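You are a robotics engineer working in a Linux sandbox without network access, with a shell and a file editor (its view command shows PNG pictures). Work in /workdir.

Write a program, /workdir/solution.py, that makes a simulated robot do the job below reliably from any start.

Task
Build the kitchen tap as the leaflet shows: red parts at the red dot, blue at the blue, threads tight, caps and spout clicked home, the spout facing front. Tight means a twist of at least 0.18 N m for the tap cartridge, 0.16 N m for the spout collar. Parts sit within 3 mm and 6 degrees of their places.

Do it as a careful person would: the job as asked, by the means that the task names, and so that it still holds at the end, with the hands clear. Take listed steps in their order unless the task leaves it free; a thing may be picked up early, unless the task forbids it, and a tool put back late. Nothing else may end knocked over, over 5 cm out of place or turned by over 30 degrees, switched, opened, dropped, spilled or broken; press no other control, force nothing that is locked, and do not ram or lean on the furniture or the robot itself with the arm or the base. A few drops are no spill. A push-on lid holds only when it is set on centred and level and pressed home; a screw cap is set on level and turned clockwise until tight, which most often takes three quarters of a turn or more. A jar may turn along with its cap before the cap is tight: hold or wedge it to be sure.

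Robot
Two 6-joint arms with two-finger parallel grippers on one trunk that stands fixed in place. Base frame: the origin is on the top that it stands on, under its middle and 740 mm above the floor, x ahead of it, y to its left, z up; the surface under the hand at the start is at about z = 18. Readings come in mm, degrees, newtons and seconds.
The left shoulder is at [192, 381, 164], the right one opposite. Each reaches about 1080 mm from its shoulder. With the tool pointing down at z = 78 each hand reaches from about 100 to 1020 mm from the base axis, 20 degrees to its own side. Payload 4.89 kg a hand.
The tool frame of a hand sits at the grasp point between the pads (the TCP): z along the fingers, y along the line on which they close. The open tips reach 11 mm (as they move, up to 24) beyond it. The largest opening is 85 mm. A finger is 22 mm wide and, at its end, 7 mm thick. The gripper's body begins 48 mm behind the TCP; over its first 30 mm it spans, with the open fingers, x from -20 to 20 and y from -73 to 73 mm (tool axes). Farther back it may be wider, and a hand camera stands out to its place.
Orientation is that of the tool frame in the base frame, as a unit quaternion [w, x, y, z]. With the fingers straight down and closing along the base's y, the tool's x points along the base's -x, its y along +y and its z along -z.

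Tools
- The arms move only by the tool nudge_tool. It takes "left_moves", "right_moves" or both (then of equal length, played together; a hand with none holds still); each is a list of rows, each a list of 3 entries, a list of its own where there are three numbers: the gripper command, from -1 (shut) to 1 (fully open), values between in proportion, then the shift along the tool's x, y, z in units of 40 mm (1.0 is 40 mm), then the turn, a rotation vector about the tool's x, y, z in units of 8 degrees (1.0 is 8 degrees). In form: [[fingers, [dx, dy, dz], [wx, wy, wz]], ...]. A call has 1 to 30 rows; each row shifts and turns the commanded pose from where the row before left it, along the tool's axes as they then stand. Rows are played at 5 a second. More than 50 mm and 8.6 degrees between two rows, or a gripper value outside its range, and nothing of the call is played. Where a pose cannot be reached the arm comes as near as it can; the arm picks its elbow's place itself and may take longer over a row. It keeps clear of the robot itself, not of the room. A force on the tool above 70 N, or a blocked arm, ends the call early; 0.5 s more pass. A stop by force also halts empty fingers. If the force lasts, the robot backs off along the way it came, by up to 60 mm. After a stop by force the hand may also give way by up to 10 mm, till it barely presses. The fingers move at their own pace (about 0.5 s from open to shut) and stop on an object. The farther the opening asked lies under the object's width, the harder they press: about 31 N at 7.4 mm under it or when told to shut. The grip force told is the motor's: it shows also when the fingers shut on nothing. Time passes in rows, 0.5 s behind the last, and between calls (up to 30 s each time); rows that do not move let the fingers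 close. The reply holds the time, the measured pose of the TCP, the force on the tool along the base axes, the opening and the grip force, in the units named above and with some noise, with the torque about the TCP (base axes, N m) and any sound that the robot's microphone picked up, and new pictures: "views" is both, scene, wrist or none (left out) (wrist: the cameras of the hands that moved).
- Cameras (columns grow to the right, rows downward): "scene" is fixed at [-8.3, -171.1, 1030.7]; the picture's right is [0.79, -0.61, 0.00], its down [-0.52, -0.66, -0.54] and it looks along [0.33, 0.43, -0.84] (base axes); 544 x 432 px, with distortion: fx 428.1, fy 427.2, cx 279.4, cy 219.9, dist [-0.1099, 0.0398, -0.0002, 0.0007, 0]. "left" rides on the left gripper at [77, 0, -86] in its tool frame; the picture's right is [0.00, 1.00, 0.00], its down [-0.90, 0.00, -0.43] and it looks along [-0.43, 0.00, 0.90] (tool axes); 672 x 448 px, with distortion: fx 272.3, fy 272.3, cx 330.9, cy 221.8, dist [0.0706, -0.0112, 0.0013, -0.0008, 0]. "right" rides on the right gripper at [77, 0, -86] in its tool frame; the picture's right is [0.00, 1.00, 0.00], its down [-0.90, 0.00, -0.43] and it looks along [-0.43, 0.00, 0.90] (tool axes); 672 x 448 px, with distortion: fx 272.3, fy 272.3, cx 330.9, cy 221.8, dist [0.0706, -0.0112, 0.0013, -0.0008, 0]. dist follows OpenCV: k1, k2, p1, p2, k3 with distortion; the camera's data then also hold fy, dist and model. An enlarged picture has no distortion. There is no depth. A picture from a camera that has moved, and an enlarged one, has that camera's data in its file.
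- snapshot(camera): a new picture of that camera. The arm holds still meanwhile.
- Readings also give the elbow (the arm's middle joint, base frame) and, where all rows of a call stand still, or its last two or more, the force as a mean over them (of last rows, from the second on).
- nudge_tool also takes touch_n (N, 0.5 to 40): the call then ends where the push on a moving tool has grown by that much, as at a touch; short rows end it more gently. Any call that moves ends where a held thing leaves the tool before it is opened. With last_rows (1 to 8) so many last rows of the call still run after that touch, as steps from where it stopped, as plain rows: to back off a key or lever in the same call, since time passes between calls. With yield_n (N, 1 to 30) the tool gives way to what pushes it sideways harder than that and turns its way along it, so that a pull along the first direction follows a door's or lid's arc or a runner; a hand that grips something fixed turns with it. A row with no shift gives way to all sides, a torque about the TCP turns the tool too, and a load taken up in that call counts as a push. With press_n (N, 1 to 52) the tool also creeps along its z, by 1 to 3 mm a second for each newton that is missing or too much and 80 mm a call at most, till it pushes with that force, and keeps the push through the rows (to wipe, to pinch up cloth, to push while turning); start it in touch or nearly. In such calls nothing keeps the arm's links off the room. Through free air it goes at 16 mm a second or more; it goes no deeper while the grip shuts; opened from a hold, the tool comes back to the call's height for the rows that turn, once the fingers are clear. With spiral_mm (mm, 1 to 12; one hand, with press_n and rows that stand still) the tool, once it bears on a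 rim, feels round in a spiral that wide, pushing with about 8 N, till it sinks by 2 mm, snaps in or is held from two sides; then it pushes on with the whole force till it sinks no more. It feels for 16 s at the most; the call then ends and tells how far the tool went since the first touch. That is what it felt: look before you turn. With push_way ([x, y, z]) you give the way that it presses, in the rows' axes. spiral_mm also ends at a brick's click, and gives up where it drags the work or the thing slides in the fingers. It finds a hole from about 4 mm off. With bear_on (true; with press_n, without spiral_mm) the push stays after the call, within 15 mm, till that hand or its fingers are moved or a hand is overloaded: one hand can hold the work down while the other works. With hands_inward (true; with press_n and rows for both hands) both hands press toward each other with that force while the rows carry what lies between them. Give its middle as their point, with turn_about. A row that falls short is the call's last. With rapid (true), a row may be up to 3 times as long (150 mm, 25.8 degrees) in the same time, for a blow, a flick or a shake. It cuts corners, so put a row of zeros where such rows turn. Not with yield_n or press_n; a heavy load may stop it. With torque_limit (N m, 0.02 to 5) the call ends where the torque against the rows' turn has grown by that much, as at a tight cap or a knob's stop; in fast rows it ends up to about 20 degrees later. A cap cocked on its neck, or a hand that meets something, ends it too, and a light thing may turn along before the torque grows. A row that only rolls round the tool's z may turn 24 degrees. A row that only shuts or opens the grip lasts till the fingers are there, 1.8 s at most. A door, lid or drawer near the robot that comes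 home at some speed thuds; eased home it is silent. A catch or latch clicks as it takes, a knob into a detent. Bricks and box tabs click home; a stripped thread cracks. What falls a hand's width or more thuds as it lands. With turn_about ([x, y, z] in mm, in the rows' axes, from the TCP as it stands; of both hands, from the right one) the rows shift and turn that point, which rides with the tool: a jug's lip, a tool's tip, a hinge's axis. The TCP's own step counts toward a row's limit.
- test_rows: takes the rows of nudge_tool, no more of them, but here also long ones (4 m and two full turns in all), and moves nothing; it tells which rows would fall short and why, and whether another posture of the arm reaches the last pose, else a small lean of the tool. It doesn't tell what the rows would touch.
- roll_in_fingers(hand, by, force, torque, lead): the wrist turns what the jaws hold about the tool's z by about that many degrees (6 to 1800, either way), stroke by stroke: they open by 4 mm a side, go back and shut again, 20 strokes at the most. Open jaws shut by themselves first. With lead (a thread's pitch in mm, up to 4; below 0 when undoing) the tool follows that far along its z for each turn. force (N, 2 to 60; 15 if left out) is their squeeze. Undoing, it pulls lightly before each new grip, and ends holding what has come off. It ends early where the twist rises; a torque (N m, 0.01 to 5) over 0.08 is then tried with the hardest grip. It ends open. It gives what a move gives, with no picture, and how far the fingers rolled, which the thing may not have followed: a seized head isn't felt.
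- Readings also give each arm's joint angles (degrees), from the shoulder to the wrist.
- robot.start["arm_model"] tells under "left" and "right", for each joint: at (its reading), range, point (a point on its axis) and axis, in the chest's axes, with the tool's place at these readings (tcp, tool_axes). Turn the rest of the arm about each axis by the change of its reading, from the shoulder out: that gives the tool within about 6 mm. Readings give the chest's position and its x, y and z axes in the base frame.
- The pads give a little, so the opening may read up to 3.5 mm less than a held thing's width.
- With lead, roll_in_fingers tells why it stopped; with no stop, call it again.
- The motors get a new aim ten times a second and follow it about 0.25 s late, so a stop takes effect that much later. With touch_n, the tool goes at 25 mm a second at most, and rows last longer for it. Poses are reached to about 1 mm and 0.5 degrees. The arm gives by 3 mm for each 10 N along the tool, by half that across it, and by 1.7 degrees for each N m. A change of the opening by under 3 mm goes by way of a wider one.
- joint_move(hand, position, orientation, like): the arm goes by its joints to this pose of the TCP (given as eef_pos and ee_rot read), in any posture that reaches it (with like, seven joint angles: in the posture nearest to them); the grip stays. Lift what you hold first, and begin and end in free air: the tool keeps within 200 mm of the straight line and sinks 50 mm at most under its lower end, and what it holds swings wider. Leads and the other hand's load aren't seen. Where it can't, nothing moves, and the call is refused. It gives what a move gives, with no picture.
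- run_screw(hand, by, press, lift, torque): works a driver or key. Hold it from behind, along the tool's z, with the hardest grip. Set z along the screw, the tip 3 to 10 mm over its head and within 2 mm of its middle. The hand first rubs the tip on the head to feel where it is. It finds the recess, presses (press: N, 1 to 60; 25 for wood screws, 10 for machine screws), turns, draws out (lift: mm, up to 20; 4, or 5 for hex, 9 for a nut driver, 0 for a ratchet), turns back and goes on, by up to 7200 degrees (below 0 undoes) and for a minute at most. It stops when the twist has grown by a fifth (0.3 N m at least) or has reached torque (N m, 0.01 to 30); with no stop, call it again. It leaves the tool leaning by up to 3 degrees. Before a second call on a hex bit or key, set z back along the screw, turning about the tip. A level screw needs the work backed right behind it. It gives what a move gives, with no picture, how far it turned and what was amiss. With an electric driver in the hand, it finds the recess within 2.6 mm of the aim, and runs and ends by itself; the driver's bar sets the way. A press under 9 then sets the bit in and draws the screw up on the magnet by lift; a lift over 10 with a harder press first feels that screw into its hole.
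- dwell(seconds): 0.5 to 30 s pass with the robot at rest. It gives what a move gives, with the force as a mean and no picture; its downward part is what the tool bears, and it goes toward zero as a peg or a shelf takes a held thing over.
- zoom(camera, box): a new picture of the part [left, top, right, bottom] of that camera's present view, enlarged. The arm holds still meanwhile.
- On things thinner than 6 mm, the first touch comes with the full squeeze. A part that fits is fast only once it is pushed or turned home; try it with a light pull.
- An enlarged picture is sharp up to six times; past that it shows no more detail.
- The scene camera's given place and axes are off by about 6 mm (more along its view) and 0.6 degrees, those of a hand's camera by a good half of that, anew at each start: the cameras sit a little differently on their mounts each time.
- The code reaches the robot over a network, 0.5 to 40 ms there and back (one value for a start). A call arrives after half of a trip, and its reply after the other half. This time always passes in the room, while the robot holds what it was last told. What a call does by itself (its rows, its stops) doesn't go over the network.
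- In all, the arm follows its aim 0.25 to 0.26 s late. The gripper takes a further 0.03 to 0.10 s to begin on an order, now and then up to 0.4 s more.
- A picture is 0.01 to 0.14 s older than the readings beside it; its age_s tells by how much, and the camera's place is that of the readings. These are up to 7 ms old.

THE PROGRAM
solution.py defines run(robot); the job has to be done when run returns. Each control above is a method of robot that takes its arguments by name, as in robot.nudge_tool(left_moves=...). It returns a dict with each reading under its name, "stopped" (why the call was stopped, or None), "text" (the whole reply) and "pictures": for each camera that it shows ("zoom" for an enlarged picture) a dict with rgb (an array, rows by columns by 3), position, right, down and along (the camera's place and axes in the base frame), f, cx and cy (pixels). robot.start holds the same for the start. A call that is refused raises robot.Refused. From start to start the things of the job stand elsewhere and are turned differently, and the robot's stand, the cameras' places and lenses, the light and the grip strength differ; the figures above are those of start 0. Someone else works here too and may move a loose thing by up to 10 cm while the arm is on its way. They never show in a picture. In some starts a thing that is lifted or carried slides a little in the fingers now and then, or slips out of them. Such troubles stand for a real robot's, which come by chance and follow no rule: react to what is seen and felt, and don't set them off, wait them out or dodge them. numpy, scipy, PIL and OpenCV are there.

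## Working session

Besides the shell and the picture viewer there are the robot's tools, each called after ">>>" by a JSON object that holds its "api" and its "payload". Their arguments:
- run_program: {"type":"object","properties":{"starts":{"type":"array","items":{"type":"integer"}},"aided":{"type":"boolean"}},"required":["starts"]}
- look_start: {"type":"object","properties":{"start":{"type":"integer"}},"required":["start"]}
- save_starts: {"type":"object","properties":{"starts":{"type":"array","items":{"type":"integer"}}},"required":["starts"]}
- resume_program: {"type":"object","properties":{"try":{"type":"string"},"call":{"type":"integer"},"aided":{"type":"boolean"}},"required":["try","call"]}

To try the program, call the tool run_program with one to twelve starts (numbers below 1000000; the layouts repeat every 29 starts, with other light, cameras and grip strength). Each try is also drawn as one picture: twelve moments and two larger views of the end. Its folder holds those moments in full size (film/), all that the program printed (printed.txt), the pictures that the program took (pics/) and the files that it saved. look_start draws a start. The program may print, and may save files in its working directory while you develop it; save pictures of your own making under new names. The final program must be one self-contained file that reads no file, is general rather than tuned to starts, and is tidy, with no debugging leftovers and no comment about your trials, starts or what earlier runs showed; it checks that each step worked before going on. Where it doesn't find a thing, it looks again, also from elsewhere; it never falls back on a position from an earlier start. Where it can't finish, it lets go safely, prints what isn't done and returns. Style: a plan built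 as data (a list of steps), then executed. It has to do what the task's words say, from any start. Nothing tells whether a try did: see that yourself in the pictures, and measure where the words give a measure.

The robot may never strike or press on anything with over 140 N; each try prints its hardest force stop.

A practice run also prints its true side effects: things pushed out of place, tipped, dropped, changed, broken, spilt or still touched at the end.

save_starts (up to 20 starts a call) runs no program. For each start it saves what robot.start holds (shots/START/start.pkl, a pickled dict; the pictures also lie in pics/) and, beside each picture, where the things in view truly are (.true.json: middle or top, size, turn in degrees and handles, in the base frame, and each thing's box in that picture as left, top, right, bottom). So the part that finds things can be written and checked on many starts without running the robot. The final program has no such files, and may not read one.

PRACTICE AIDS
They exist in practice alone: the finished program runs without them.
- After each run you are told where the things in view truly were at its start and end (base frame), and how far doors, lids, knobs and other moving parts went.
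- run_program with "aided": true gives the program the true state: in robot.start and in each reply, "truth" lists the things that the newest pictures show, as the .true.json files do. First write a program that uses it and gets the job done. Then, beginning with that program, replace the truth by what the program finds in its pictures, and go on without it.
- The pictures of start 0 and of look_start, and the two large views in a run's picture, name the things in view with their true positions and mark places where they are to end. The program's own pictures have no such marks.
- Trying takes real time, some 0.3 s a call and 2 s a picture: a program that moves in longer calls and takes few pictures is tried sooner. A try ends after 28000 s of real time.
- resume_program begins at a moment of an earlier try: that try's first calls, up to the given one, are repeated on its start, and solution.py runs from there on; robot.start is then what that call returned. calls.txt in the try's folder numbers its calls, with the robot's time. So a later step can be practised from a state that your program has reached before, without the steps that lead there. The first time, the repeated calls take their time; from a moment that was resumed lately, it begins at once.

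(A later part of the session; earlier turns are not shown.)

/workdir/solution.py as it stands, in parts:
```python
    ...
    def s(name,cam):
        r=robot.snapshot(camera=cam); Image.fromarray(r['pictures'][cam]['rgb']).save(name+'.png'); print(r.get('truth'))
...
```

>>> {"api": "run_program", "payload": {"starts": [0], "aided": true}}

```text
start 0: the program ran to its end; ended at 5 s after 10 calls; force stops 0; side effects: none; picture: runs/004_start0/film.png
truly, at the start (base frame, mm): fibre washer middle [233.0, 435.0, 37.0], turned -90.0 degrees; valve shroud middle [452.0, 288.0, 39.0], turned 159.0 degrees; cross handle middle [427.0, 418.0, 34.0], turned 19.0 degrees; fibre washer middle [233.0, 45.0, 37.0], turned -90.0 degrees; valve shroud middle [426.0, 181.0, 39.0], turned -15.0 degrees; cross handle middle [251.0, 167.0, 34.0], turned 88.0 degrees; tap cartridge middle [138.0, 273.0, 38.0], turned 28.0 degrees; index cap middle [249.0, 317.0, 34.0], turned 86.0 degrees; tap cartridge middle [222.0, -16.0, 38.0], turned 97.0 degrees; index cap middle [219.0, 70.0, 34.0], turned -177.0 degrees; spout collar middle [246.0, 267.0, 35.0], turned 8.0 degrees; tap spout middle [506.0, -11.0, 119.0], turned 50.0 degrees; orange t-shirt middle [171.0, 755.0, 19.0], its own corners (two of the hem, then the upper outer ends) [[242.0, 801.0, 2.0], [261.0, 790.0, 2.0], [208.0, 705.0, 1.0], [234.0, 707.0, 2.0]], the middle of its top edge [75.0, 744.0, 21.0], 23% lying open; leg tube middle [383.0, -95.0, 58.0], turned -90.0 degrees; leg tube middle [458.0, -95.0, 58.0], turned -90.0 degrees; leg tube middle [308.0, -95.0, 58.0], turned -90.0 degrees
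truly, at the end (base frame, mm): fibre washer middle [233.0, 435.0, 37.0], turned -90.0 degrees; valve shroud middle [452.0, 288.0, 39.0], turned 159.0 degrees; cross handle middle [427.0, 418.0, 34.0], turned 19.0 degrees; fibre washer middle [233.0, 45.0, 37.0], turned -90.0 degrees; valve shroud middle [426.0, 181.0, 39.0], turned -15.0 degrees; cross handle middle [251.0, 167.0, 34.0], turned 88.0 degrees; tap cartridge middle [138.0, 273.0, 38.0], turned 28.0 degrees; index cap middle [249.0, 317.0, 34.0], turned 86.0 degrees; tap cartridge middle [222.0, -16.0, 38.0], turned 97.0 degrees; index cap middle [219.0, 70.0, 34.0], turned -177.0 degrees; spout collar middle [246.0, 267.0, 35.0], turned 8.0 degrees; tap spout middle [506.0, -11.0, 119.0], turned 50.0 degrees; tap leaflet middle [612.0, 265.0, 133.0], turned -90.0 degrees; orange t-shirt middle [171.0, 755.0, 19.0], its own corners (two of the hem, then the upper outer ends) [[242.0, 801.0, 2.0], [261.0, 790.0, 2.0], [208.0, 705.0, 1.0], [234.0, 707.0, 2.0]], the middle of its top edge [75.0, 744.0, 21.0], 23% lying open; leg tube middle [308.0, -95.0, 58.0], turned -90.0 degrees; leg tube middle [383.0, -95.0, 58.0], turned -90.0 degrees
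0, 288.0, 39.0], 'size': [39.0, 37.0, 26.0], 'yaw': 159.0, 'tilt': 0, 'foot_top_z': [26.0, 53.0]}, {'name': 'cross handle', 'centre': [427.0, 418.0, 34.0], 'size': [58.0, 58.0, 16.0], 'yaw': 19.0, 'tilt': 0, 'foot_top_z': [26.0, 42.0]}, {'name': 'fibre washer', 'centre': [233.0, 45.0, 37.0], 'size': [32.0, 30.0, 3.0], 'yaw': -90.0, 'tilt': 0, 'foot_top_z': [35.0, 38.0]}, {'name': 'valve shroud', 'centre': [426.0, 181.0, 39.0], 'size': [39.0, 37.0, 26.0], 'yaw': -15.0, 'tilt': 0, 'foot_top_z': [26.0, 53.0]}, {'name': 'cross handle', 'centre': [251.0, 167.0, 34.0], 'size': [58.0, 58.0, 16.0], 'yaw': 88.0, 'tilt': 0, 'foot_top_z': [26.0, 42.0]}, {'name': 'tap cartridge', 'centre': [138.0, 273.0, 38.0], 'size': [30.0, 30.0, 76.0], 'yaw': 28.0, 'tilt': 0, 'foot_top_z': [0.0, 76.0]}, {'name': 'index cap', 'centre': [249.0, 317.0, 34.0], 'size': [21.0, 21.0, 17.0], 'yaw': 86.0, 'tilt': 0, 'foot_top_z': [26.0, 43.0]}, {'name': 'tap cartridge', 'centre': [222.0, -16.0, 38.0], 'size': [30.0, 30.0, 76.0], 'yaw': 97.0, 'tilt': 0, 'foot_top_z': [0.0, 76.0]}, {'name': 'index cap', 'centre': [219.0, 70.0, 34.0], 'size': [21.0, 21.0, 17.0], 'yaw': -177.0, 'tilt': 0, 'foot_top_z': [26.0, 43.0]}, {'name': 'spout collar', 'centre': [246.0, 267.0, 35.0], 'size': [43.0, 41.0, 18.0], 'yaw': 8.0, 'tilt': 0, 'foot_top_z': [26.0, 44.0]}, {'name': 'tap spout', 'centre': [506.0, -11.0, 119.0], 'size': [28.0, 147.0, 230.0], 'yaw': 50.0, 'tilt': 2, 'foot_top_z': [2.0, 237.0]}, {'name': 'tap leaflet', 'centre': [612.0, 265.0, 133.0], 'size': [420.0, 193.0, 265.0], 'yaw': -90.0, 'tilt': 0, 'foot_top_z': [0.0, 265.0]}, {'name': 'orange t-shirt', 'centre': [171.0, 755.0, 19.0], 'corners': [[355.0, 701.0, 4.0], [314.0, 859.0, 7.0], [27.0, 849.0, 2.0], [29.0, 629.0, 1.0]], 'top_z': 69.0, 'own_corners': [[242.0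, 801.0, 2.0], [261.0, 790.0, 2.0], [208.0, 705.0, 1.0], [234.0, 707.0, 2.0]], 'lies_open': 0.23, 'neck': [75.0, 744.0, 21.0]}, {'name': 'leg tube', 'centre': [308.0, -95.0, 58.0], 'size': [32.0, 32.0, 80.0], 'yaw': -90.0, 'tilt': 0, 'foot_top_z': [18.0, 98.0]}, {'name': 'leg tube', 'centre': [383.0, -95.0, 58.0], 'size': [32.0, 32.0, 80.0], 'yaw': -90.0, 'tilt': 0, 'foot_top_z': [18.0, 98.0]}]
{'position': array([277.6, 239.4, 295.1]), 'right': array([-0.0062,  1.    ,  0.0069]), 'down': array([0.9622, 0.004 , 0.2722]), 'along': array([ 0.2722,  0.0083, -0.9622]), 'f': 821.1, 'cx': 338.1, 'cy': 363.0, 'age_s': 0.102, 'rgb': (448, 672, 3)}
3.02 times; it has an f, cx and cy of its own
```

```bash
cd /workdir; ls -R runs/004_start0; cat runs/004_start0/calls.txt; cut -c1-300 runs/004_start0/printed.txt | head -40; python3 -c "
from PIL import Image
Image.open('runs/004_start0/a.png').rotate(180).resize((1344,896),Image.LANCZOS).save('dev/v.png')"
```

```text
runs/004_start0:
a.png
b.png
b1.png
b2.png
b3.png
b4.png
c.png
c1.png
calls.txt
film
film.png
pics
printed.txt
solution.py

runs/004_start0/film:
00_0s.png
01_0s.png
02_0s.png
03_0s.png
04_0s.png
05_0s.png
06_5s.png
07_5s.png
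08_5s.png
09_5s.png
10_5s.png
11_5s.png

runs/004_start0/pics:
000_left.json
000_left.png
000_right.json
000_right.png
000_scene.json
000_scene.png
002_right.json
002_right.png
003_zoom.json
003_zoom.png
004_zoom.json
004_zoom.png
005_zoom.json
005_zoom.png
006_zoom.json
006_zoom.png
007_zoom.json
007_zoom.png
009_right.json
009_right.png
010_zoom.json
010_zoom.png
1 1.9 s nudge_tool
2 1.9 s snapshot
3 2.1 s zoom
4 2.3 s zoom
5 2.5 s zoom
6 2.6 s zoom
7 2.8 s zoom
8 4.5 s nudge_tool
9 4.5 s snapshot
10 4.7 s zoom
[500 260 300] clock: 1.9
left_eef_pos: [305.2, 777.7, 317.4]
left_ee_rot: [-0.001, 0.0, 1.0, 0.001]
left_ft_force: [0.5, 0.8, -0.2]
left_wrist_torque: [-0.01, 0.01, 0.01]
left_width: 85.2
left_grip_force: 0.0
left_joint angles: [-73.5, -10.7, 0.0, 104.0, 93.3, 90.1, -73.5]
left_elbow: [47.0, 344.6, 582.3]
right_eef_pos: [499.6, 259.5, 304.1]
right_ee_rot: [0.214, 0.002, 0.977, -0.003]
right_ft_force: [0.0, 0.2, 0.3]
right_wrist_torque: [-0.01, 0.0, -0.02]
right_width: 85.1
right_grip_force: 0.0
right_joint angles: [53.4, 37.7, 0.0, 52.6, 105.4, 109.8, 50.9]
right_elbow: [207.8, -207.3, 500.0]
right joints allow a turn about the tool's z of: [120.0, -220.0]
chest position: [-0.0, 0.0, 164.2]
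chest axes: [[1.0, 0.0, 0.0], [0.0, 1.0, 0.0], [0.0, 0.0, 1.0]]
[{'name': 'fibre washer', 'centre': [233.0, 435.0, 37.0], 'size': [32.0, 30.0, 3.0], 'yaw': -90.0, 'tilt': 0, 'foot_top_z': [35.0, 38.0]}, {'name': 'valve shroud', 'centre': [452.0, 288.0, 39.0], 'size': [39.0, 37.0, 26.0], 'yaw': 159.0, 'tilt': 0, 'foot_top_z': [26.0, 53.0]}, {'name': 'cross handle
{'position': array([393.1, 260.2, 350.4]), 'right': array([ 0.0019,  1.    , -0.0036]), 'down': array([0.6407, 0.0015, 0.7678]), 'along': array([ 0.7678, -0.0038, -0.6407]), 'f': 538.7, 'cx': 337.3, 'cy': 313.7, 'age_s': 0.099, 'rgb': (448, 672, 3)}
1.98 times; it has an f, cx and cy of its own
{'position': array([393. , 260. , 350.6]), 'right': array([ 0.0015,  1.    , -0.0028]), 'down': array([0.6402, 0.0012, 0.7682]), 'along': array([ 0.7682, -0.003 , -0.6402]), 'f': 1037.9, 'cx': 581.8, 'cy': 604.5, 'age_s': 0.083, 'rgb': (448, 672, 3)}
3.81 times; it has an f, cx and cy of its own
{'position': array([393. , 259.9, 350.6]), 'right': array([ 0.0013,  1.    , -0.0025]), 'down': array([0.6401, 0.0011, 0.7683]), 'along': array([ 0.7683, -0.0026, -0.6401]), 'f': 1039.3, 'cx': 95.6, 'cy': 604.9, 'age_s': 0.096, 'rgb': (448, 672, 3)}
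3.82 times; it has an f, cx and cy of its own
{'position': array([393. , 259.9, 350.6]), 'right': array([ 0.0012,  1.    , -0.0023]), 'down': array([0.64  , 0.001 , 0.7684]), 'along': array([ 0.7684, -0.0024, -0.64  ]), 'f': 1020.3, 'cx': 578.0, 'cy': 230.8, 'age_s': 0.077, 'rgb': (448, 672, 3)}
3.75 times; it has an f, cx and cy of its own
{'position': array([393. , 259.9, 350.7]), 'right': array([ 0.0011,  1.    , -0.0022]), 'down': array([0.6399, 0.001 , 0.7685]), 'along': array([ 0.7685, -0.0023, -0.6399]), 'f': 1020.3, 'cx': 99.8, 'cy': 230.8, 'age_s': 0.091, 'rgb': (448, 672, 3)}
3.75 times; it has an f, cx and cy of its own
[340 240 200] clock: 4.5
left_eef_pos: [305.1, 777.8, 317.3]
left_ee_rot: [-0.001, 0.0, 1.0, 0.0]
left_ft_force: [0.0, 0.9, 0.4]
left_wrist_torque: [0.0, 0.0, -0.01]
left_width: 85.2
left_grip_force: 0.0
left_joint angles: [-73.5, -10.7, 0.0, 103.9, 93.2, 90.1, -73.6]
left_elbow: [47.0, 344.6, 582.3]
```

View /workdir/dev/v.png

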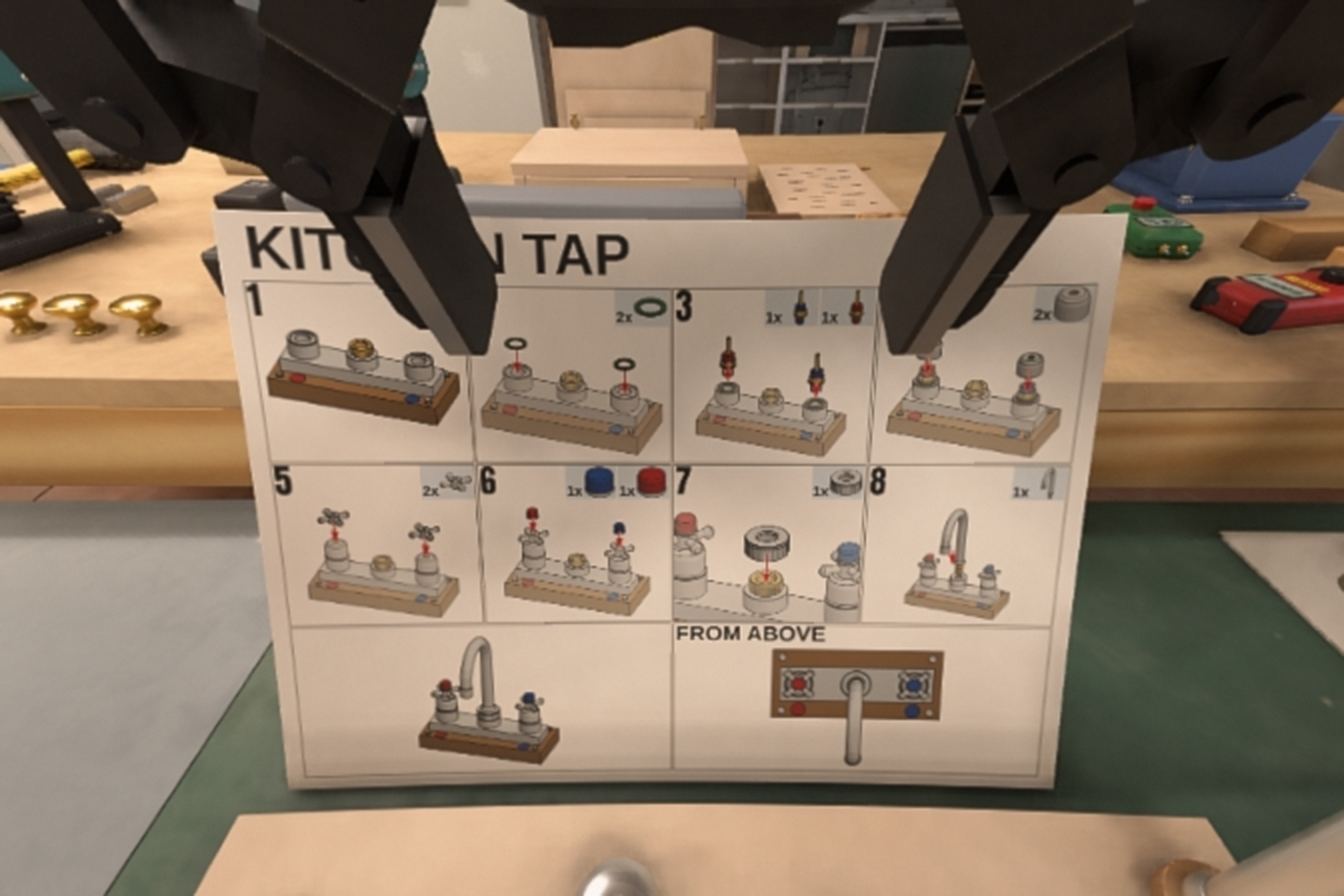

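```bash
cd /workdir; cat > dev/exhead.py <<'E'
import numpy as np, pickle
from scipy.spatial.transform import Rotation as Rot
from PIL import Image
def RR(q): return Rot.from_quat([q[1],q[2],q[3],q[0]]).as_matrix()
DOWN=np.diag([-1.,1,-1])
def rz(a): return Rot.from_euler('z',a,degrees=True).as_matrix()
def ry(a): return Rot.from_euler('y',a,degrees=True).as_matrix()
def rx(a): return Rot.from_euler('x',a,degrees=True).as_matrix()
class X:
    def __init__(s,robot): s.robot=robot; s.r=robot.start; s.g={'left':1,'right':1}; s.K={c:p for c,p in robot.start['pictures'].items()}
    def brief(s,h,tag=''):
        r=s.r; print(tag,r['clock'],r[h+'_eef_pos'],r[h+'_ee_rot'],'F',r[h+'_ft_force'],'T',r[h+'_wrist_torque'],'w',r[h+'_width'],r[h+'_grip_force'],r[h+'_joint angles'],r['stopped'],[l for l in r['text'].split('\n') if not l.startswith(('left_','right_','chest','clock'))])
    def goto(s,h,p,R,g=None,step=40,hold=1,**kw):
        if g is not None: s.g[h]=g
        g=s.g[h]; p=np.array(p,float)
        r=s.r; p0=np.array(r[h+'_eef_pos']); R0=RR(r[h+'_ee_rot'])
        rv=Rot.from_matrix(R0.T@R).as_rotvec(degrees=True)
        n=int(max(1,np.ceil(np.linalg.norm(p-p0)/step),np.ceil(np.linalg.norm(rv)/8)))
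        rows=[];Rc=R0
        for i in range(n):
            rows.append([g,list(Rc.T@(np.array(p)-p0)/n/40),list(rv/n/8)])
            Rc=Rc@Rot.from_rotvec(rv/n,degrees=True).as_matrix()
        rows+=[[g,[0,0,0],[0,0,0]]]*hold
        for i in range(0,len(rows),30):
            s.r=s.robot.nudge_tool(**{h+'_moves':rows[i:i+30]},**kw)
            if s.r['stopped']: break
        s.brief(h,str(p))
    def snap(s,name,cam):
        r=s.robot.snapshot(camera=cam); Image.fromarray(r['pictures'][cam]['rgb']).save(name+'.png'); return r
    def zoom(s,name,cam,box):
        r=s.robot.zoom(camera=cam,box=box)
        Image.fromarray(r['pictures']['zoom']['rgb']).save(name+'.png'); pickle.dump(r['pictures']['zoom'],open(name+'.pkl','wb')); return r
    def zoomat(s,name,h,P,half):
        R=RR(s.r[h+'_ee_rot']); c=np.array(s.r[h+'_eef_pos'])+R@[77,0,-86]
        v=R.T@(np.array(P)-c); d=v@[-.428,0,.904]; u=331+272*v[1]/d; w=222+272*(v@[-.904,0,-.428])/d; k=272*half/d
        return s.zoom(name,h,[int(max(0,u-1.5*k)),int(max(0,w-k)),int(min(672,u+1.5*k)),int(min(448,w+k))])
    def look(s,h,P,dist,pitch,yaw=0):
        "camera axis at P; pitch 0 is straight down"
        R=rz(yaw)@ry(25.3-pitch)@DOWN
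        al=R@[-.428,0,.904]; c=np.array(P)-dist*al
        s.goto(h,c-R@[77,0,-86],R,hold=2)
E
cp dev/exhead.py solution.py; cat >> solution.py <<'E'
def run(robot):
    x=X(robot);h='right'
    x.goto(h,[520,260,250],ry(-28)@DOWN,hold=3)
    x.snap('a',h)
    k=0
    for (xx,zz) in [(622,195),(585,118),(550,45)]:
        for yy in [410,315,215,120]:
            x.zoomat(f'L{k}',h,[xx,yy,zz],45);k+=1
    x.look(h,[355,240,70],200,0); x.snap('b',h)
    x.zoomat('B0',h,[355,240,70],90)
    x.look(h,[355,240,70],200,50); x.snap('c',h)
    x.zoomat('B1',h,[355,240,70],90)
    x.zoomat('B2',h,[355,240,70],30)
    x.zoomat('B3',h,[355,160,70],30)
    x.zoomat('B4',h,[426,181,40],30)
    x.look(h,[233,45,40],190,50); x.snap('d',h)
    x.zoomat('C1',h,[230,55,35],30)
    x.zoomat('C2',h,[222,-16,38],45)
    x.look(h,[250,217,40],190,50); x.snap('e',h)
    x.zoomat('C3',h,[251,167,34],30)
    x.zoomat('C4',h,[246,267,34],30)
    x.look(h,[470,40,40],260,50); x.snap('f',h)
    x.zoomat('C5',h,[460,30,40],50)
E
```

```text
(no output)
```

>>> {"api": "run_program", "payload": {"starts": [0]}}

```text
start 0: the program ran to its end; ended at 18 s after 34 calls; force stops 0; side effects: none; picture: runs/005_start0/film.png
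truly, at the start (base frame, mm): fibre washer middle [233.0, 435.0, 37.0], turned -90.0 degrees; valve shroud middle [452.0, 288.0, 39.0], turned 159.0 degrees; cross handle middle [427.0, 418.0, 34.0], turned 19.0 degrees; fibre washer middle [233.0, 45.0, 37.0], turned -90.0 degrees; valve shroud middle [426.0, 181.0, 39.0], turned -15.0 degrees; cross handle middle [251.0, 167.0, 34.0], turned 88.0 degrees; tap cartridge middle [138.0, 273.0, 38.0], turned 28.0 degrees; index cap middle [249.0, 317.0, 34.0], turned 86.0 degrees; tap cartridge middle [222.0, -16.0, 38.0], turned 97.0 degrees; index cap middle [219.0, 70.0, 34.0], turned -177.0 degrees; spout collar middle [246.0, 267.0, 35.0], turned 8.0 degrees; tap spout middle [506.0, -11.0, 119.0], turned 50.0 degrees; orange t-shirt middle [171.0, 755.0, 19.0], its own corners (two of the hem, then the upper outer ends) [[242.0, 801.0, 2.0], [261.0, 790.0, 2.0], [208.0, 705.0, 1.0], [234.0, 707.0, 2.0]], the middle of its top edge [75.0, 744.0, 21.0], 23% lying open; leg tube middle [383.0, -95.0, 58.0], turned -90.0 degrees; leg tube middle [458.0, -95.0, 58.0], turned -90.0 degrees; leg tube middle [308.0, -95.0, 58.0], turned -90.0 degrees
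truly, at the end (base frame, mm): fibre washer middle [233.0, 435.0, 37.0], turned -90.0 degrees; valve shroud middle [452.0, 288.0, 39.0], turned 159.0 degrees; cross handle middle [427.0, 418.0, 34.0], turned 19.0 degrees; fibre washer middle [233.0, 45.0, 37.0], turned -90.0 degrees; valve shroud middle [426.0, 181.0, 39.0], turned -15.0 degrees; cross handle middle [251.0, 167.0, 34.0], turned 88.0 degrees; tap cartridge middle [138.0, 273.0, 38.0], turned 28.0 degrees; index cap middle [249.0, 317.0, 34.0], turned 86.0 degrees; tap cartridge middle [222.0, -16.0, 38.0], turned 97.0 degrees; index cap middle [219.0, 70.0, 34.0], turned -177.0 degrees; spout collar middle [246.0, 267.0, 35.0], turned 8.0 degrees; tap spout middle [506.0, -11.0, 119.0], turned 50.0 degrees; leg tube middle [383.0, -95.0, 58.0], turned -90.0 degrees; leg tube middle [308.0, -95.0, 58.0], turned -90.0 degrees; leg tube middle [458.0, -95.0, 58.0], turned -90.0 degrees; leg tube middle [233.0, -95.0, 58.0], turned -90.0 degrees
[520. 260. 250.] 2.8 [519.0, 260.2, 251.8] [0.24, 0.001, 0.971, -0.002] F [-0.5, 0.1, -0.5] T [0.0, -0.01, 0.01] w 85.1 0.1 [53.0, 39.3, 0.0, 59.1, 115.8, 112.0, 49.7] None ["right joints allow a turn about the tool's z of: [120.0, -220.0]"]
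[387.73841552 240.         159.38230333] 7.3 [389.7, 241.7, 155.4] [-0.216, -0.001, 0.976, 0.001] F [0.1, -0.5, 1.0] T [-0.02, 0.01, -0.01] w 85.1 0.1 [47.1, 44.2, 0.0, 55.2, 81.9, 71.9, 44.1] None ["right joints allow a turn about the tool's z of: [130.0, -220.0]"]
[307.57303108 240.         152.53291839] 10.0 [306.5, 238.1, 154.4] [0.211, 0.0, 0.977, 0.0] F [0.4, 1.6, 0.1] T [0.0, 0.0, 0.02] w 85.1 0.1 [66.0, 29.9, 0.0, 86.7, 127.1, 112.2, 64.0] None ["right joints allow a turn about the tool's z of: [20.0, -10.0]"]
[193.23896442  45.         116.10847555] 12.9 [193.5, 41.9, 114.7] [0.215, -0.001, 0.977, 0.0] F [-0.1, -0.9, 0.3] T [0.04, 0.0, 0.0] w 85.1 0.1 [69.2, 7.8, 0.0, 125.1, 142.2, 113.1, 67.2] None ["right joints allow a turn about the tool's z of: [100.0, -240.0]"]
[210.23896442 217.         116.10847555] 15.4 [210.8, 216.4, 119.1] [0.215, 0.001, 0.977, 0.001] F [-0.6, 0.2, 0.4] T [0.01, 0.01, 0.02] w 85.1 0.0 [73.4, 27.6, 0.0, 95.7, 130.9, 113.6, 71.9] None ["right joints allow a turn about the tool's z of: [60.0, -220.0]"]
[376.577431    40.         161.07957549] 18.2 [375.2, 37.2, 158.7] [0.215, 0.001, 0.977, 0.001] F [-0.3, 0.1, 0.7] T [0.0, 0.0, -0.02] w 85.1 0.1 [49.5, 10.2, 0.0, 116.2, 143.2, 108.5, 46.9] None ["right joints allow a turn about the tool's z of: [120.0, -220.0]"]
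```

```bash
cd /workdir; cat > dev/grid.py <<'E'
import sys,numpy as np
from PIL import Image,ImageDraw
# grid.py cols scale rot files...
cols=int(sys.argv[1]);sc=float(sys.argv[2]);rot=int(sys.argv[3]);fs=sys.argv[4:]
ims=[Image.open(f).convert('RGB').rotate(rot) for f in fs]
w=int(max(i.width for i in ims)*sc);h=int(max(i.height for i in ims)*sc)
o=Image.new('RGB',(w*cols,h*((len(ims)+cols-1)//cols)))
for k,i in enumerate(ims):
    i=i.resize((int(i.width*sc),int(i.height*sc)),Image.LANCZOS); ImageDraw.Draw(i).text((3,3),'/'.join(fs[k].split('/')[-3:])[-32:],fill=(255,255,0)); o.paste(i,(k%cols*w,k//cols*h))
o.save('/workdir/dev/v.png')
E
R=runs/005_start0; python3 dev/grid.py 4 0.7 180 $R/L{0,1,2,3,4,5,6,7,8,9,10,11}.png; cp dev/v.png dev/v1.png; python3 dev/grid.py 3 0.9 180 $R/B{0,1,2,3,4}.png $R/C{1,2,3,4,5}.png
```

```text
(no output)
```

View /workdir/dev/v1.png

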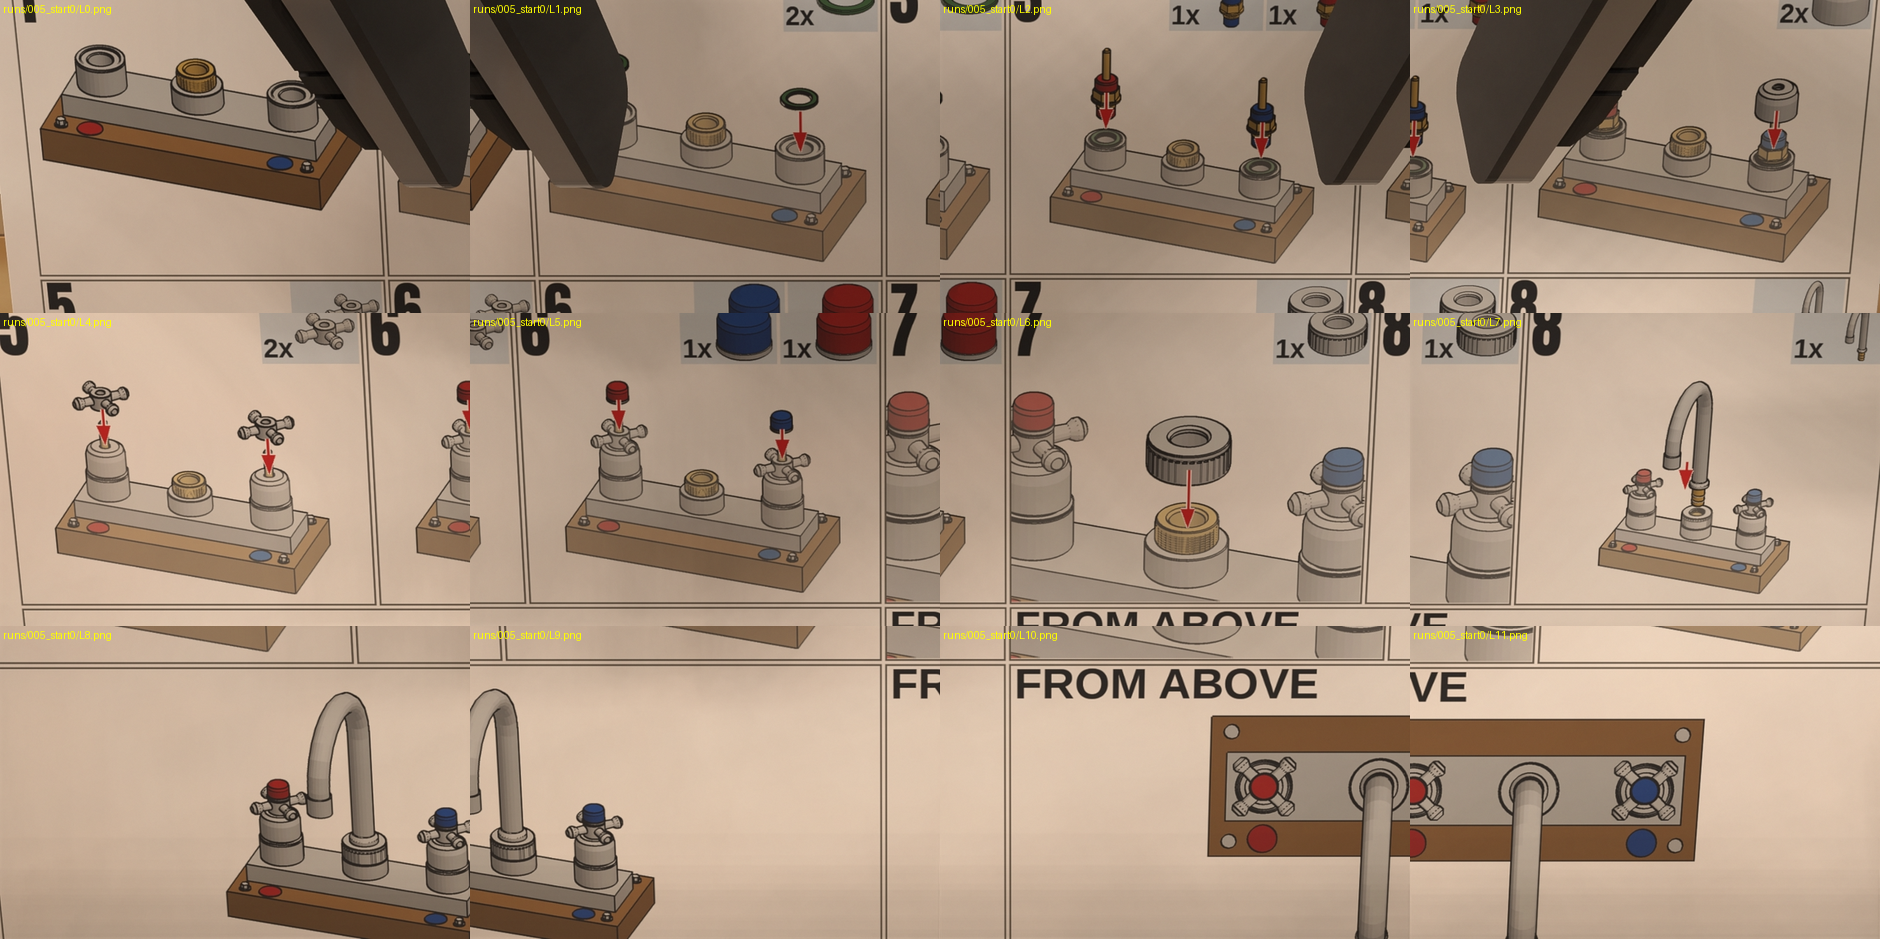

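View /workdir/dev/v.png

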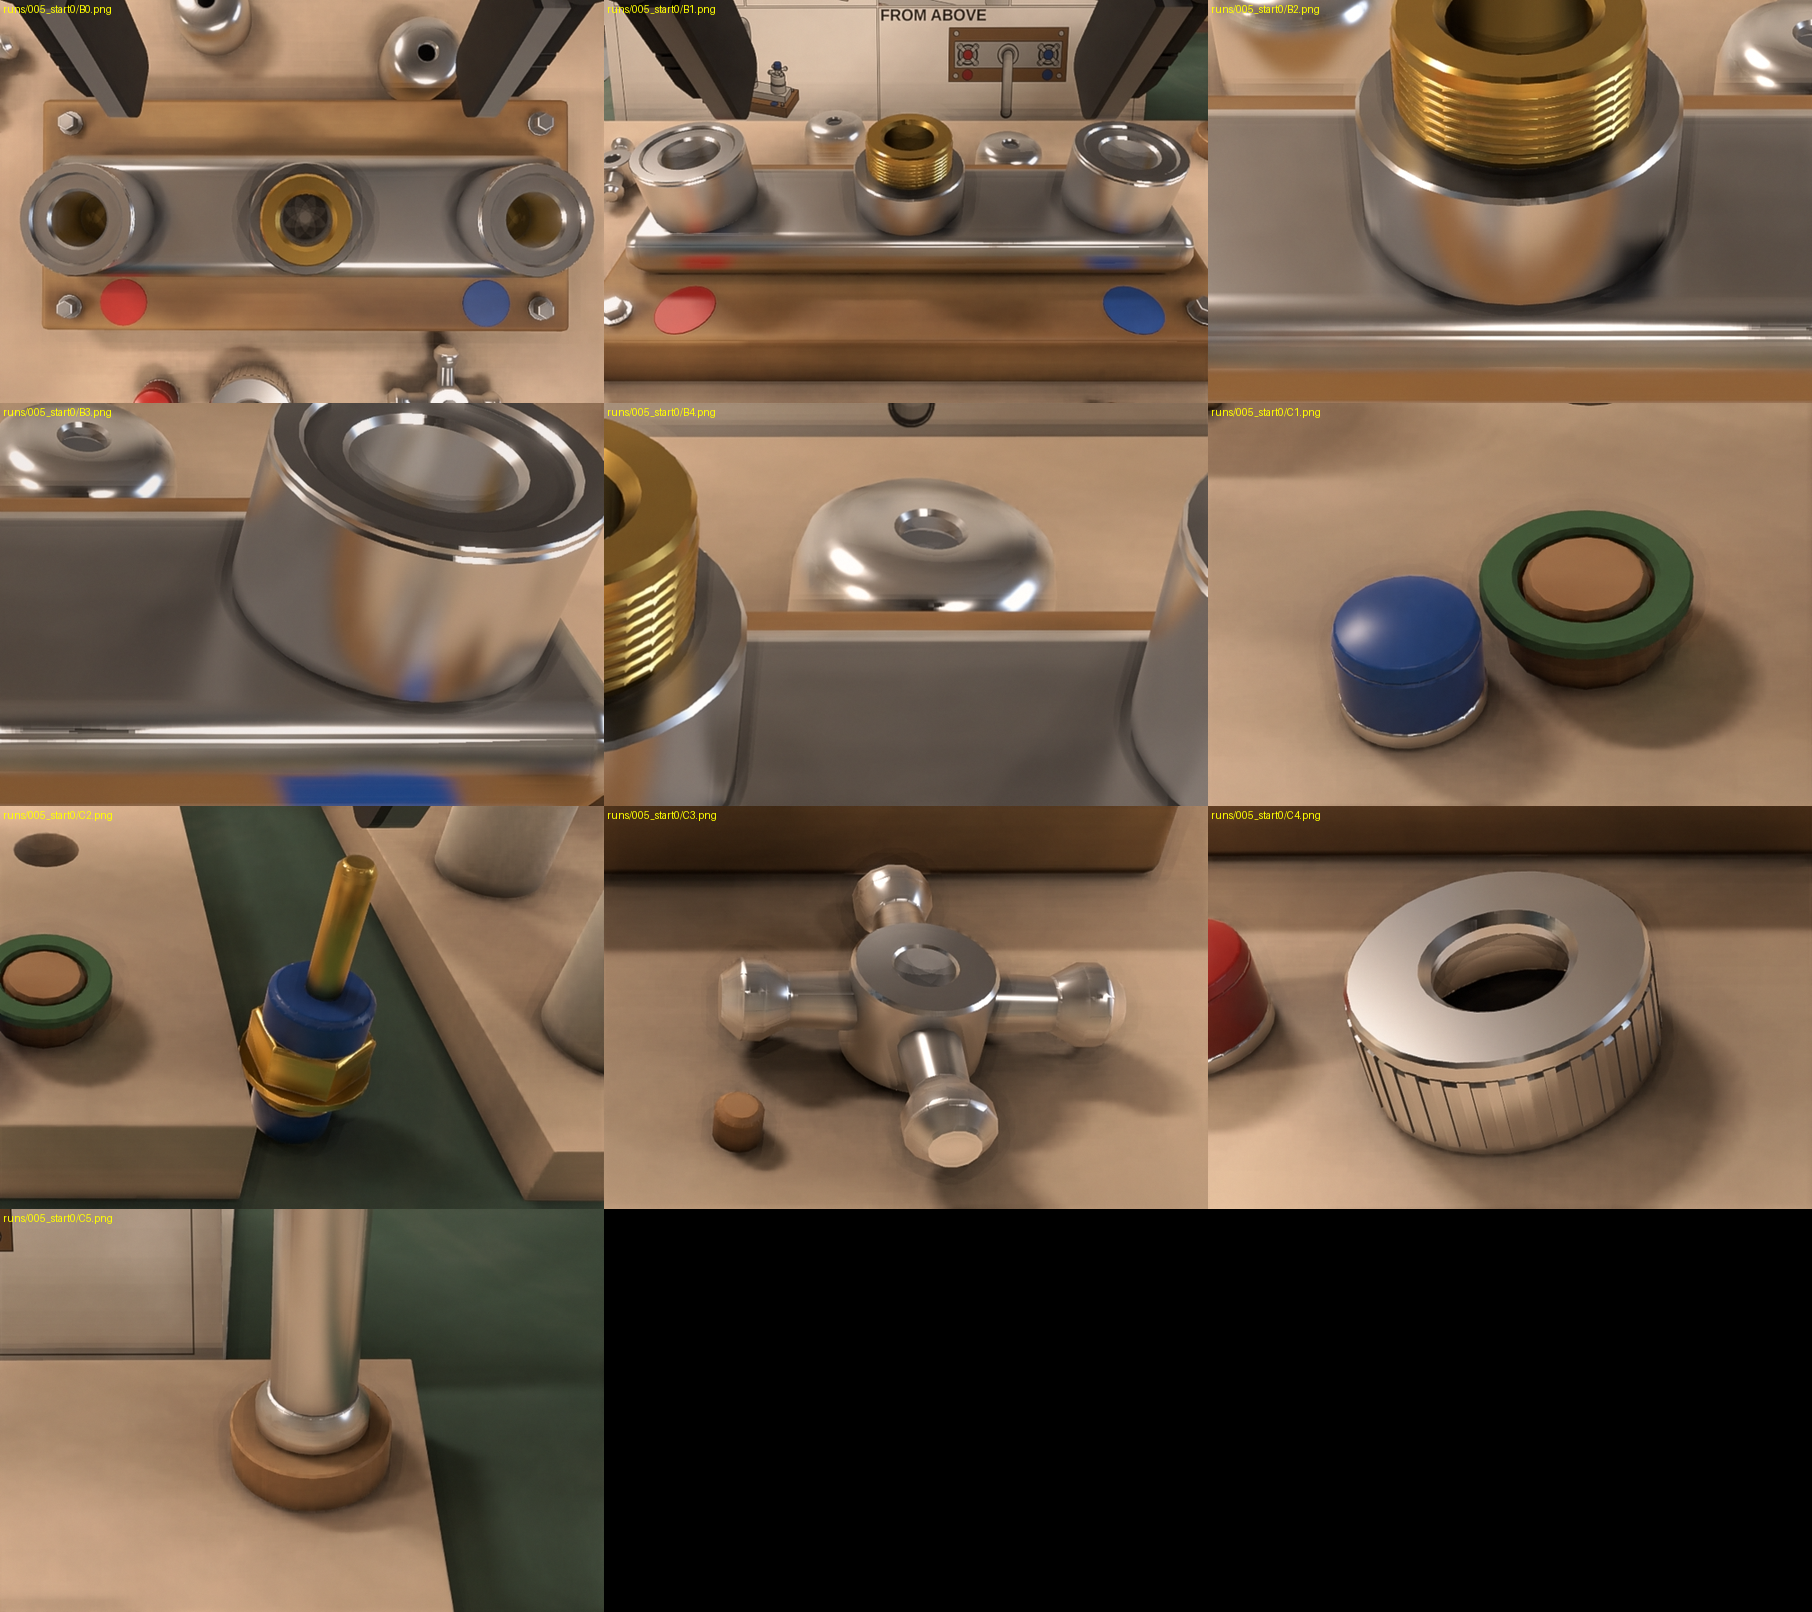

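```bash
cd /workdir; pip list 2>/dev/null | head -50; which gcc g++; cp dev/exhead.py solution.py; cat >> solution.py <<'E'
import time
def run(robot):
    x=X(robot);h='right'
    def n(rows,tag='',**kw):
        t=time.time();x.r=robot.nudge_tool(right_moves=rows,**kw); r=x.r
        print(tag,r['clock'],r[h+'_eef_pos'],r[h+'_ee_rot'],r[h+'_ft_force'],r[h+'_width'],round(time.time()-t,2))
    Z=[1,[0,0,0],[0,0,0]]
    n([Z],'zero')
    n([[1,[0,1,0],[0,0,0]]]*4,'y+160')
    for i in range(3): n([Z]*2,'zero')
    n([[1,[0,0,1],[0,0,0]]]*4,'z-160')
    for i in range(3): n([Z]*2,'zero')
    n([[1,[1,0,0],[0,0,0]]]*2,'x-80')
    for i in range(2): n([Z]*2,'zero')
    for i in range(4): n([[1,[.0125,0,0],[0,0,0]]],'x-.5')
    for i in range(4): n([[1,[-.0125,0,0],[0,0,0]]],'x+.5')
    for i in range(3): n([[1,[0,0,.0125],[0,0,0]]],'z-.5')
    n([[1,[-1,0,0],[0,0,1]]]*2,'turn')
    for i in range(2): n([Z]*2,'zero')
    for g in [0.5,0,-.5,-1]:
        n([[g,[0,0,0],[0,0,0]]],f'g{g}')
    print(x.r.keys()); print(x.r['text'])
    t=time.time();r=robot.test_rows(right_moves=[[1,[0,10,0],[0,0,0]],[1,[0,-10,0],[0,0,0]]]); print(r,time.time()-t)
    t=time.time();r=robot.test_rows(right_moves=[[1,[0,-1,0],[0,0,0]]]); print(r,time.time()-t)
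    t=time.time();r=robot.test_rows(left_moves=[[1,[0,-6,0],[0,0,0]],[1,[3.3,0,0],[0,0,0]],[1,[0,0,6],[0,0,0]]]); print(r,time.time()-t)
    t=time.time();r=robot.test_rows(left_moves=[[1,[0,0,0],[0,0,-20]]]); print(r,time.time()-t)
    t=time.time();r=robot.joint_move(hand='left',position=[350,600,300],orientation=[0,0.707,0.707,0]); print(r['text'],time.time()-t)
E
```

```text
which: no gcc in (/usr/local/sbin:/usr/local/bin:/usr/sbin:/usr/bin:/sbin:/bin)
which: no g++ in (/usr/local/sbin:/usr/local/bin:/usr/sbin:/usr/bin:/sbin:/bin)
```

>>> {"api": "run_program", "payload": {"starts": [0]}}

```text
start 0: the program ran to its end; ended at 28 s after 35 calls; force stops 0; side effects: none; picture: runs/006_start0/film.png
truly, at the start (base frame, mm): fibre washer middle [233.0, 435.0, 37.0], turned -90.0 degrees; valve shroud middle [452.0, 288.0, 39.0], turned 159.0 degrees; cross handle middle [427.0, 418.0, 34.0], turned 19.0 degrees; fibre washer middle [233.0, 45.0, 37.0], turned -90.0 degrees; valve shroud middle [426.0, 181.0, 39.0], turned -15.0 degrees; cross handle middle [251.0, 167.0, 34.0], turned 88.0 degrees; tap cartridge middle [138.0, 273.0, 38.0], turned 28.0 degrees; index cap middle [249.0, 317.0, 34.0], turned 86.0 degrees; tap cartridge middle [222.0, -16.0, 38.0], turned 97.0 degrees; index cap middle [219.0, 70.0, 34.0], turned -177.0 degrees; spout collar middle [246.0, 267.0, 35.0], turned 8.0 degrees; tap spout middle [506.0, -11.0, 119.0], turned 50.0 degrees; orange t-shirt middle [171.0, 755.0, 19.0], its own corners (two of the hem, then the upper outer ends) [[242.0, 801.0, 2.0], [261.0, 790.0, 2.0], [208.0, 705.0, 1.0], [234.0, 707.0, 2.0]], the middle of its top edge [75.0, 744.0, 21.0], 23% lying open; leg tube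 middle [383.0, -95.0, 58.0], turned -90.0 degrees; leg tube middle [458.0, -95.0, 58.0], turned -90.0 degrees; leg tube middle [308.0, -95.0, 58.0], turned -90.0 degrees
truly, at the end (base frame, mm): fibre washer middle [233.0, 435.0, 37.0], turned -90.0 degrees; valve shroud middle [452.0, 288.0, 39.0], turned 159.0 degrees; cross handle middle [427.0, 418.0, 34.0], turned 19.0 degrees; fibre washer middle [233.0, 45.0, 37.0], turned -90.0 degrees; valve shroud middle [426.0, 181.0, 39.0], turned -15.0 degrees; cross handle middle [251.0, 167.0, 34.0], turned 88.0 degrees; tap cartridge middle [138.0, 273.0, 38.0], turned 28.0 degrees; index cap middle [249.0, 317.0, 34.0], turned 86.0 degrees; tap cartridge middle [222.0, -16.0, 38.0], turned 97.0 degrees; index cap middle [219.0, 70.0, 34.0], turned -177.0 degrees; spout collar middle [246.0, 267.0, 35.0], turned 8.0 degrees; tap spout middle [506.0, -11.0, 119.0], turned 50.0 degrees; tap leaflet middle [612.0, 265.0, 133.0], turned -90.0 degrees; leg tube middle [383.0, -95.0, 58.0], turned -90.0 degrees; orange t-shirt middle [171.0, 755.0, 19.0], its own corners (two of the hem, then the upper outer ends) [[242.0, 801.0, 2.0], [261.0, 790.0, 2.0], [208.0, 705.0, 1.0], [234.0, 707.0, 2.0]], the middle of its top edge [75.0, 744.0, 21.0], 23% lying open; leg tube middle [458.0, -95.0, 58.0], turned -90.0 degrees
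.1
left_joint angles: [-73.5, -10.7, 0.0, 104.0, 93.3, 90.1, -73.5]
left_elbow: [47.0, 344.6, 582.3]
right_eef_pos: [384.3, 216.8, 242.6]
right_ee_rot: [0.0, 0.139, 0.99, -0.001]
right_ft_force: [0.2, 0.2, 0.0]
right_mean force: [-0.15, -0.08, -0.13]
right_wrist_torque: [0.0, 0.0, 0.02]
right_width: 0.2
right_grip_force: 23.3
right_joint angles: [52.2, 30.1, 0.0, 66.8, 96.8, 90.0, 68.2]
right_elbow: [185.8, -247.3, 535.7]
right joints allow a turn about the tool's z of: [100.0, -240.0]
chest position: [-0.0, 0.0, 164.2]
chest axes: [[1.0, 0.0, 0.0], [0.0, 1.0, 0.0], [0.0, 0.0, 1.0]]
{'stopped': None, 'text': 'right hand would fall short: row 1, 2 (row 1: joint 3 at its end (1 is at the shoulder); short by 249.0 mm and 0.0 degrees; another posture of the arm reaches the last pose)', 'right hand would fall short': 'row 1, 2 (row 1: joint 3 at its end (1 is at the shoulder); short by 249.0 mm and 0.0 degrees; another posture of the arm reaches the last pose)', 'pictures': {}} 0.2667429447174072
{'stopped': None, 'text': 'every row is in reach', 'every row is in reach': '', 'pictures': {}} 0.1312551498413086
{'stopped': None, 'text': 'left hand would fall short: row 2, 3 (row 2: the arm would meet the other arm; short by 24.0 mm and 0.0 degrees; no clear posture reaches the last pose from here; it does with the tool turned by [-21.0, 21.0, 0.0] degrees about the base axes)', 'left hand would fall short': 'row 2, 3 (row 2: the arm would meet the other arm; short by 24.0 mm and 0.0 degrees; no clear posture reaches the last pose from here; it does with the tool turned by [-21.0, 21.0, 0.0] degrees about the base axes)', 'pictures': {}} 0.34763216972351074
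{'stopped': None, 'text': 'every row is in reach', 'every row is in reach': '', 'pictures': {}} 0.18439030647277832
clock: 27.7
left_eef_pos: [349.8, 599.8, 299.9]
left_ee_rot: [0.0, 0.707, 0.707, -0.001]
left_ft_force: [-0.9, 0.6, -0.5]
left_wrist_torque: [-0.04, -0.02, 0.0]
left_width: 85.2
left_grip_force: 0.0
left_joint angles: [-55.0, -24.7, 0.0, 115.9, 91.0, 90.0, -145.0]
left_elbow: [-33.7, 272.2, 546.9]
right_eef_pos: [384.2, 216.6, 242.5]
right_ee_rot: [0.0, 0.139, 0.99, -0.001]
right_ft_force: [0.2, -0.6, 0.3]
right_wrist_torque: [0.02, -0.02, 0.02]
right_width: 0.2
right_grip_force: 23.5
right_joint angles: [52.2, 30.1, 0.0, 66.8, 96.8, 90.0, 68.2]
right_elbow: [185.8, -247.3, 535.7]
chest position: [-0.0, 0.0, 164.2]
chest axes: [[1.0, 0.0, 0.0], [0.0, 1.0, 0.0], [0.0, 0.0, 1.0]] 2.0723464488983154
```

```bash
cd /workdir; head -32 runs/006_start0/printed.txt | cut -c1-700; python3 -c "
import pkgutil;print([m.name for m in pkgutil.iter_modules() if 'site-packages' in str(m.module_finder)])"
```

```text
zero 0.7 [383.8, 61.3, 404.7] [0.0, 0.0, 1.0, 0.0] [-0.9, -0.5, -0.4] 85.1 0.81
y+160 2.0 [381.5, 222.9, 405.0] [0.001, 0.0, 1.0, -0.001] [-0.6, -0.3, 0.0] 85.1 1.29
zero 3.0 [382.4, 223.3, 405.0] [0.0, 0.0, 1.0, 0.0] [-0.1, -0.5, 0.5] 85.1 0.84
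zero 3.9 [382.5, 223.3, 405.0] [0.0, 0.0, 1.0, 0.0] [-0.6, 0.9, 0.4] 85.1 0.96
zero 4.8 [382.5, 223.3, 405.0] [0.0, 0.0, 1.0, 0.0] [-0.2, -0.4, -0.5] 85.1 0.91
z-160 6.1 [382.4, 218.7, 246.2] [0.0, 0.0, 1.0, 0.0] [-0.3, -0.5, 0.1] 85.1 1.49
zero 7.0 [382.5, 218.9, 245.8] [0.0, 0.0, 1.0, 0.0] [-0.6, 0.5, 0.2] 85.1 1.94
zero 7.9 [382.5, 218.9, 245.7] [0.0, 0.0, 1.0, 0.0] [0.3, 0.3, 0.1] 85.1 0.84
zero 8.8 [382.5, 218.9, 245.8] [0.0, 0.0, 1.0, 0.0] [0.1, -0.4, 0.0] 85.1 0.81
x-80 9.7 [302.6, 220.0, 244.3] [0.002, 0.0, 1.0, 0.0] [0.2, -0.6, -0.3] 85.1 1.0
zero 10.6 [302.8, 220.1, 244.4] [0.0, 0.0, 1.0, 0.0] [0.3, -0.2, 0.6] 85.1 0.93
zero 11.5 [302.9, 220.1, 244.4] [0.0, 0.0, 1.0, 0.0] [0.2, 0.3, 0.2] 85.1 0.87
x-.5 12.2 [302.0, 220.8, 244.4] [0.0, 0.0, 1.0, 0.0] [0.8, 0.2, 0.3] 85.1 1.46
x-.5 12.9 [302.1, 220.8, 245.2] [0.0, 0.0, 1.0, 0.0] [-0.1, 0.0, 0.0] 85.1 0.78
x-.5 13.6 [301.3, 221.5, 245.2] [0.0, 0.0, 1.0, 0.0] [0.2, 0.0, -0.1] 85.1 0.82
x-.5 14.3 [301.4, 221.2, 243.9] [0.0, 0.0, 1.0, 0.0] [-0.1, 0.6, 0.1] 85.1 0.82
x+.5 15.0 [302.0, 222.3, 245.5] [0.0, 0.0, 1.0, 0.0] [0.0, 0.4, -0.2] 85.1 0.75
x+.5 15.7 [302.5, 221.3, 245.1] [0.0, 0.0, 1.0, 0.0] [-0.4, 0.0, 1.0] 85.1 0.75
x+.5 16.4 [303.1, 222.2, 244.9] [0.0, 0.0, 1.0, 0.0] [-0.4, -0.3, 0.3] 85.1 0.75
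x+.5 17.1 [303.0, 220.7, 245.0] [0.0, 0.0, 1.0, 0.0] [-0.5, -0.1, -0.3] 85.1 0.77
z-.5 17.8 [303.9, 221.7, 244.8] [0.0, 0.0, 1.0, 0.0] [0.3, -0.7, -0.7] 85.1 1.43
z-.5 18.5 [304.3, 221.2, 244.0] [0.0, 0.0, 1.0, 0.0] [0.2, -0.2, -0.3] 85.1 0.82
z-.5 19.2 [304.2, 221.2, 244.2] [0.0, 0.0, 1.0, 0.0] [0.5, 0.1, -0.3] 85.1 0.71
turn 20.1 [385.0, 216.7, 242.7] [-0.002, 0.14, 0.99, -0.001] [0.4, -0.7, -0.2] 85.1 1.02
zero 21.0 [384.3, 216.8, 242.6] [0.0, 0.139, 0.99, -0.001] [-0.2, -0.9, 0.4] 85.1 0.94
zero 21.9 [384.3, 216.7, 242.6] [0.0, 0.139, 0.99, -0.001] [0.3, -0.4, -0.3] 85.1 0.91
g0.5 22.9 [384.3, 216.7, 242.6] [0.0, 0.139, 0.99, -0.001] [0.2, 0.3, -0.2] 64.1 0.82
g0 23.8 [384.3, 216.8, 242.6] [0.0, 0.139, 0.99, -0.001] [0.1, 0.0, -0.2] 42.1 1.4
g-0.5 24.6 [384.3, 216.8, 242.6] [0.0, 0.139, 0.99, -0.001] [0.1, 0.0, -0.3] 21.4 0.96
g-1 25.6 [384.3, 216.8, 242.6] [0.0, 0.139, 0.99, -0.001] [0.2, 0.2, 0.0] 0.2 1.05
dict_keys(['stopped', 'text', 'clock', 'left_eef_pos', 'left_ee_rot', 'left_ft_force', 'left_mean force', 'left_wrist_torque', 'left_width', 'left_grip_force', 'left_joint angles', 'left_elbow', 'right_eef_pos', 'right_ee_rot', 'right_ft_force', 'right_mean force', 'right_wrist_torque', 'right_width', 'right_grip_force', 'right_joint angles', 'right_elbow', "right joints allow a turn about the tool's z of", 'chest position', 'chest axes', 'pictures'])
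clock: 25.6
['OpenGL', 'PIL', 'absl', 'etils', 'fsspec', 'glfw', 'importlib_resources', 'mujoco', 'numpy', 'scipy', 'typing_extensions', 'zipp']
```

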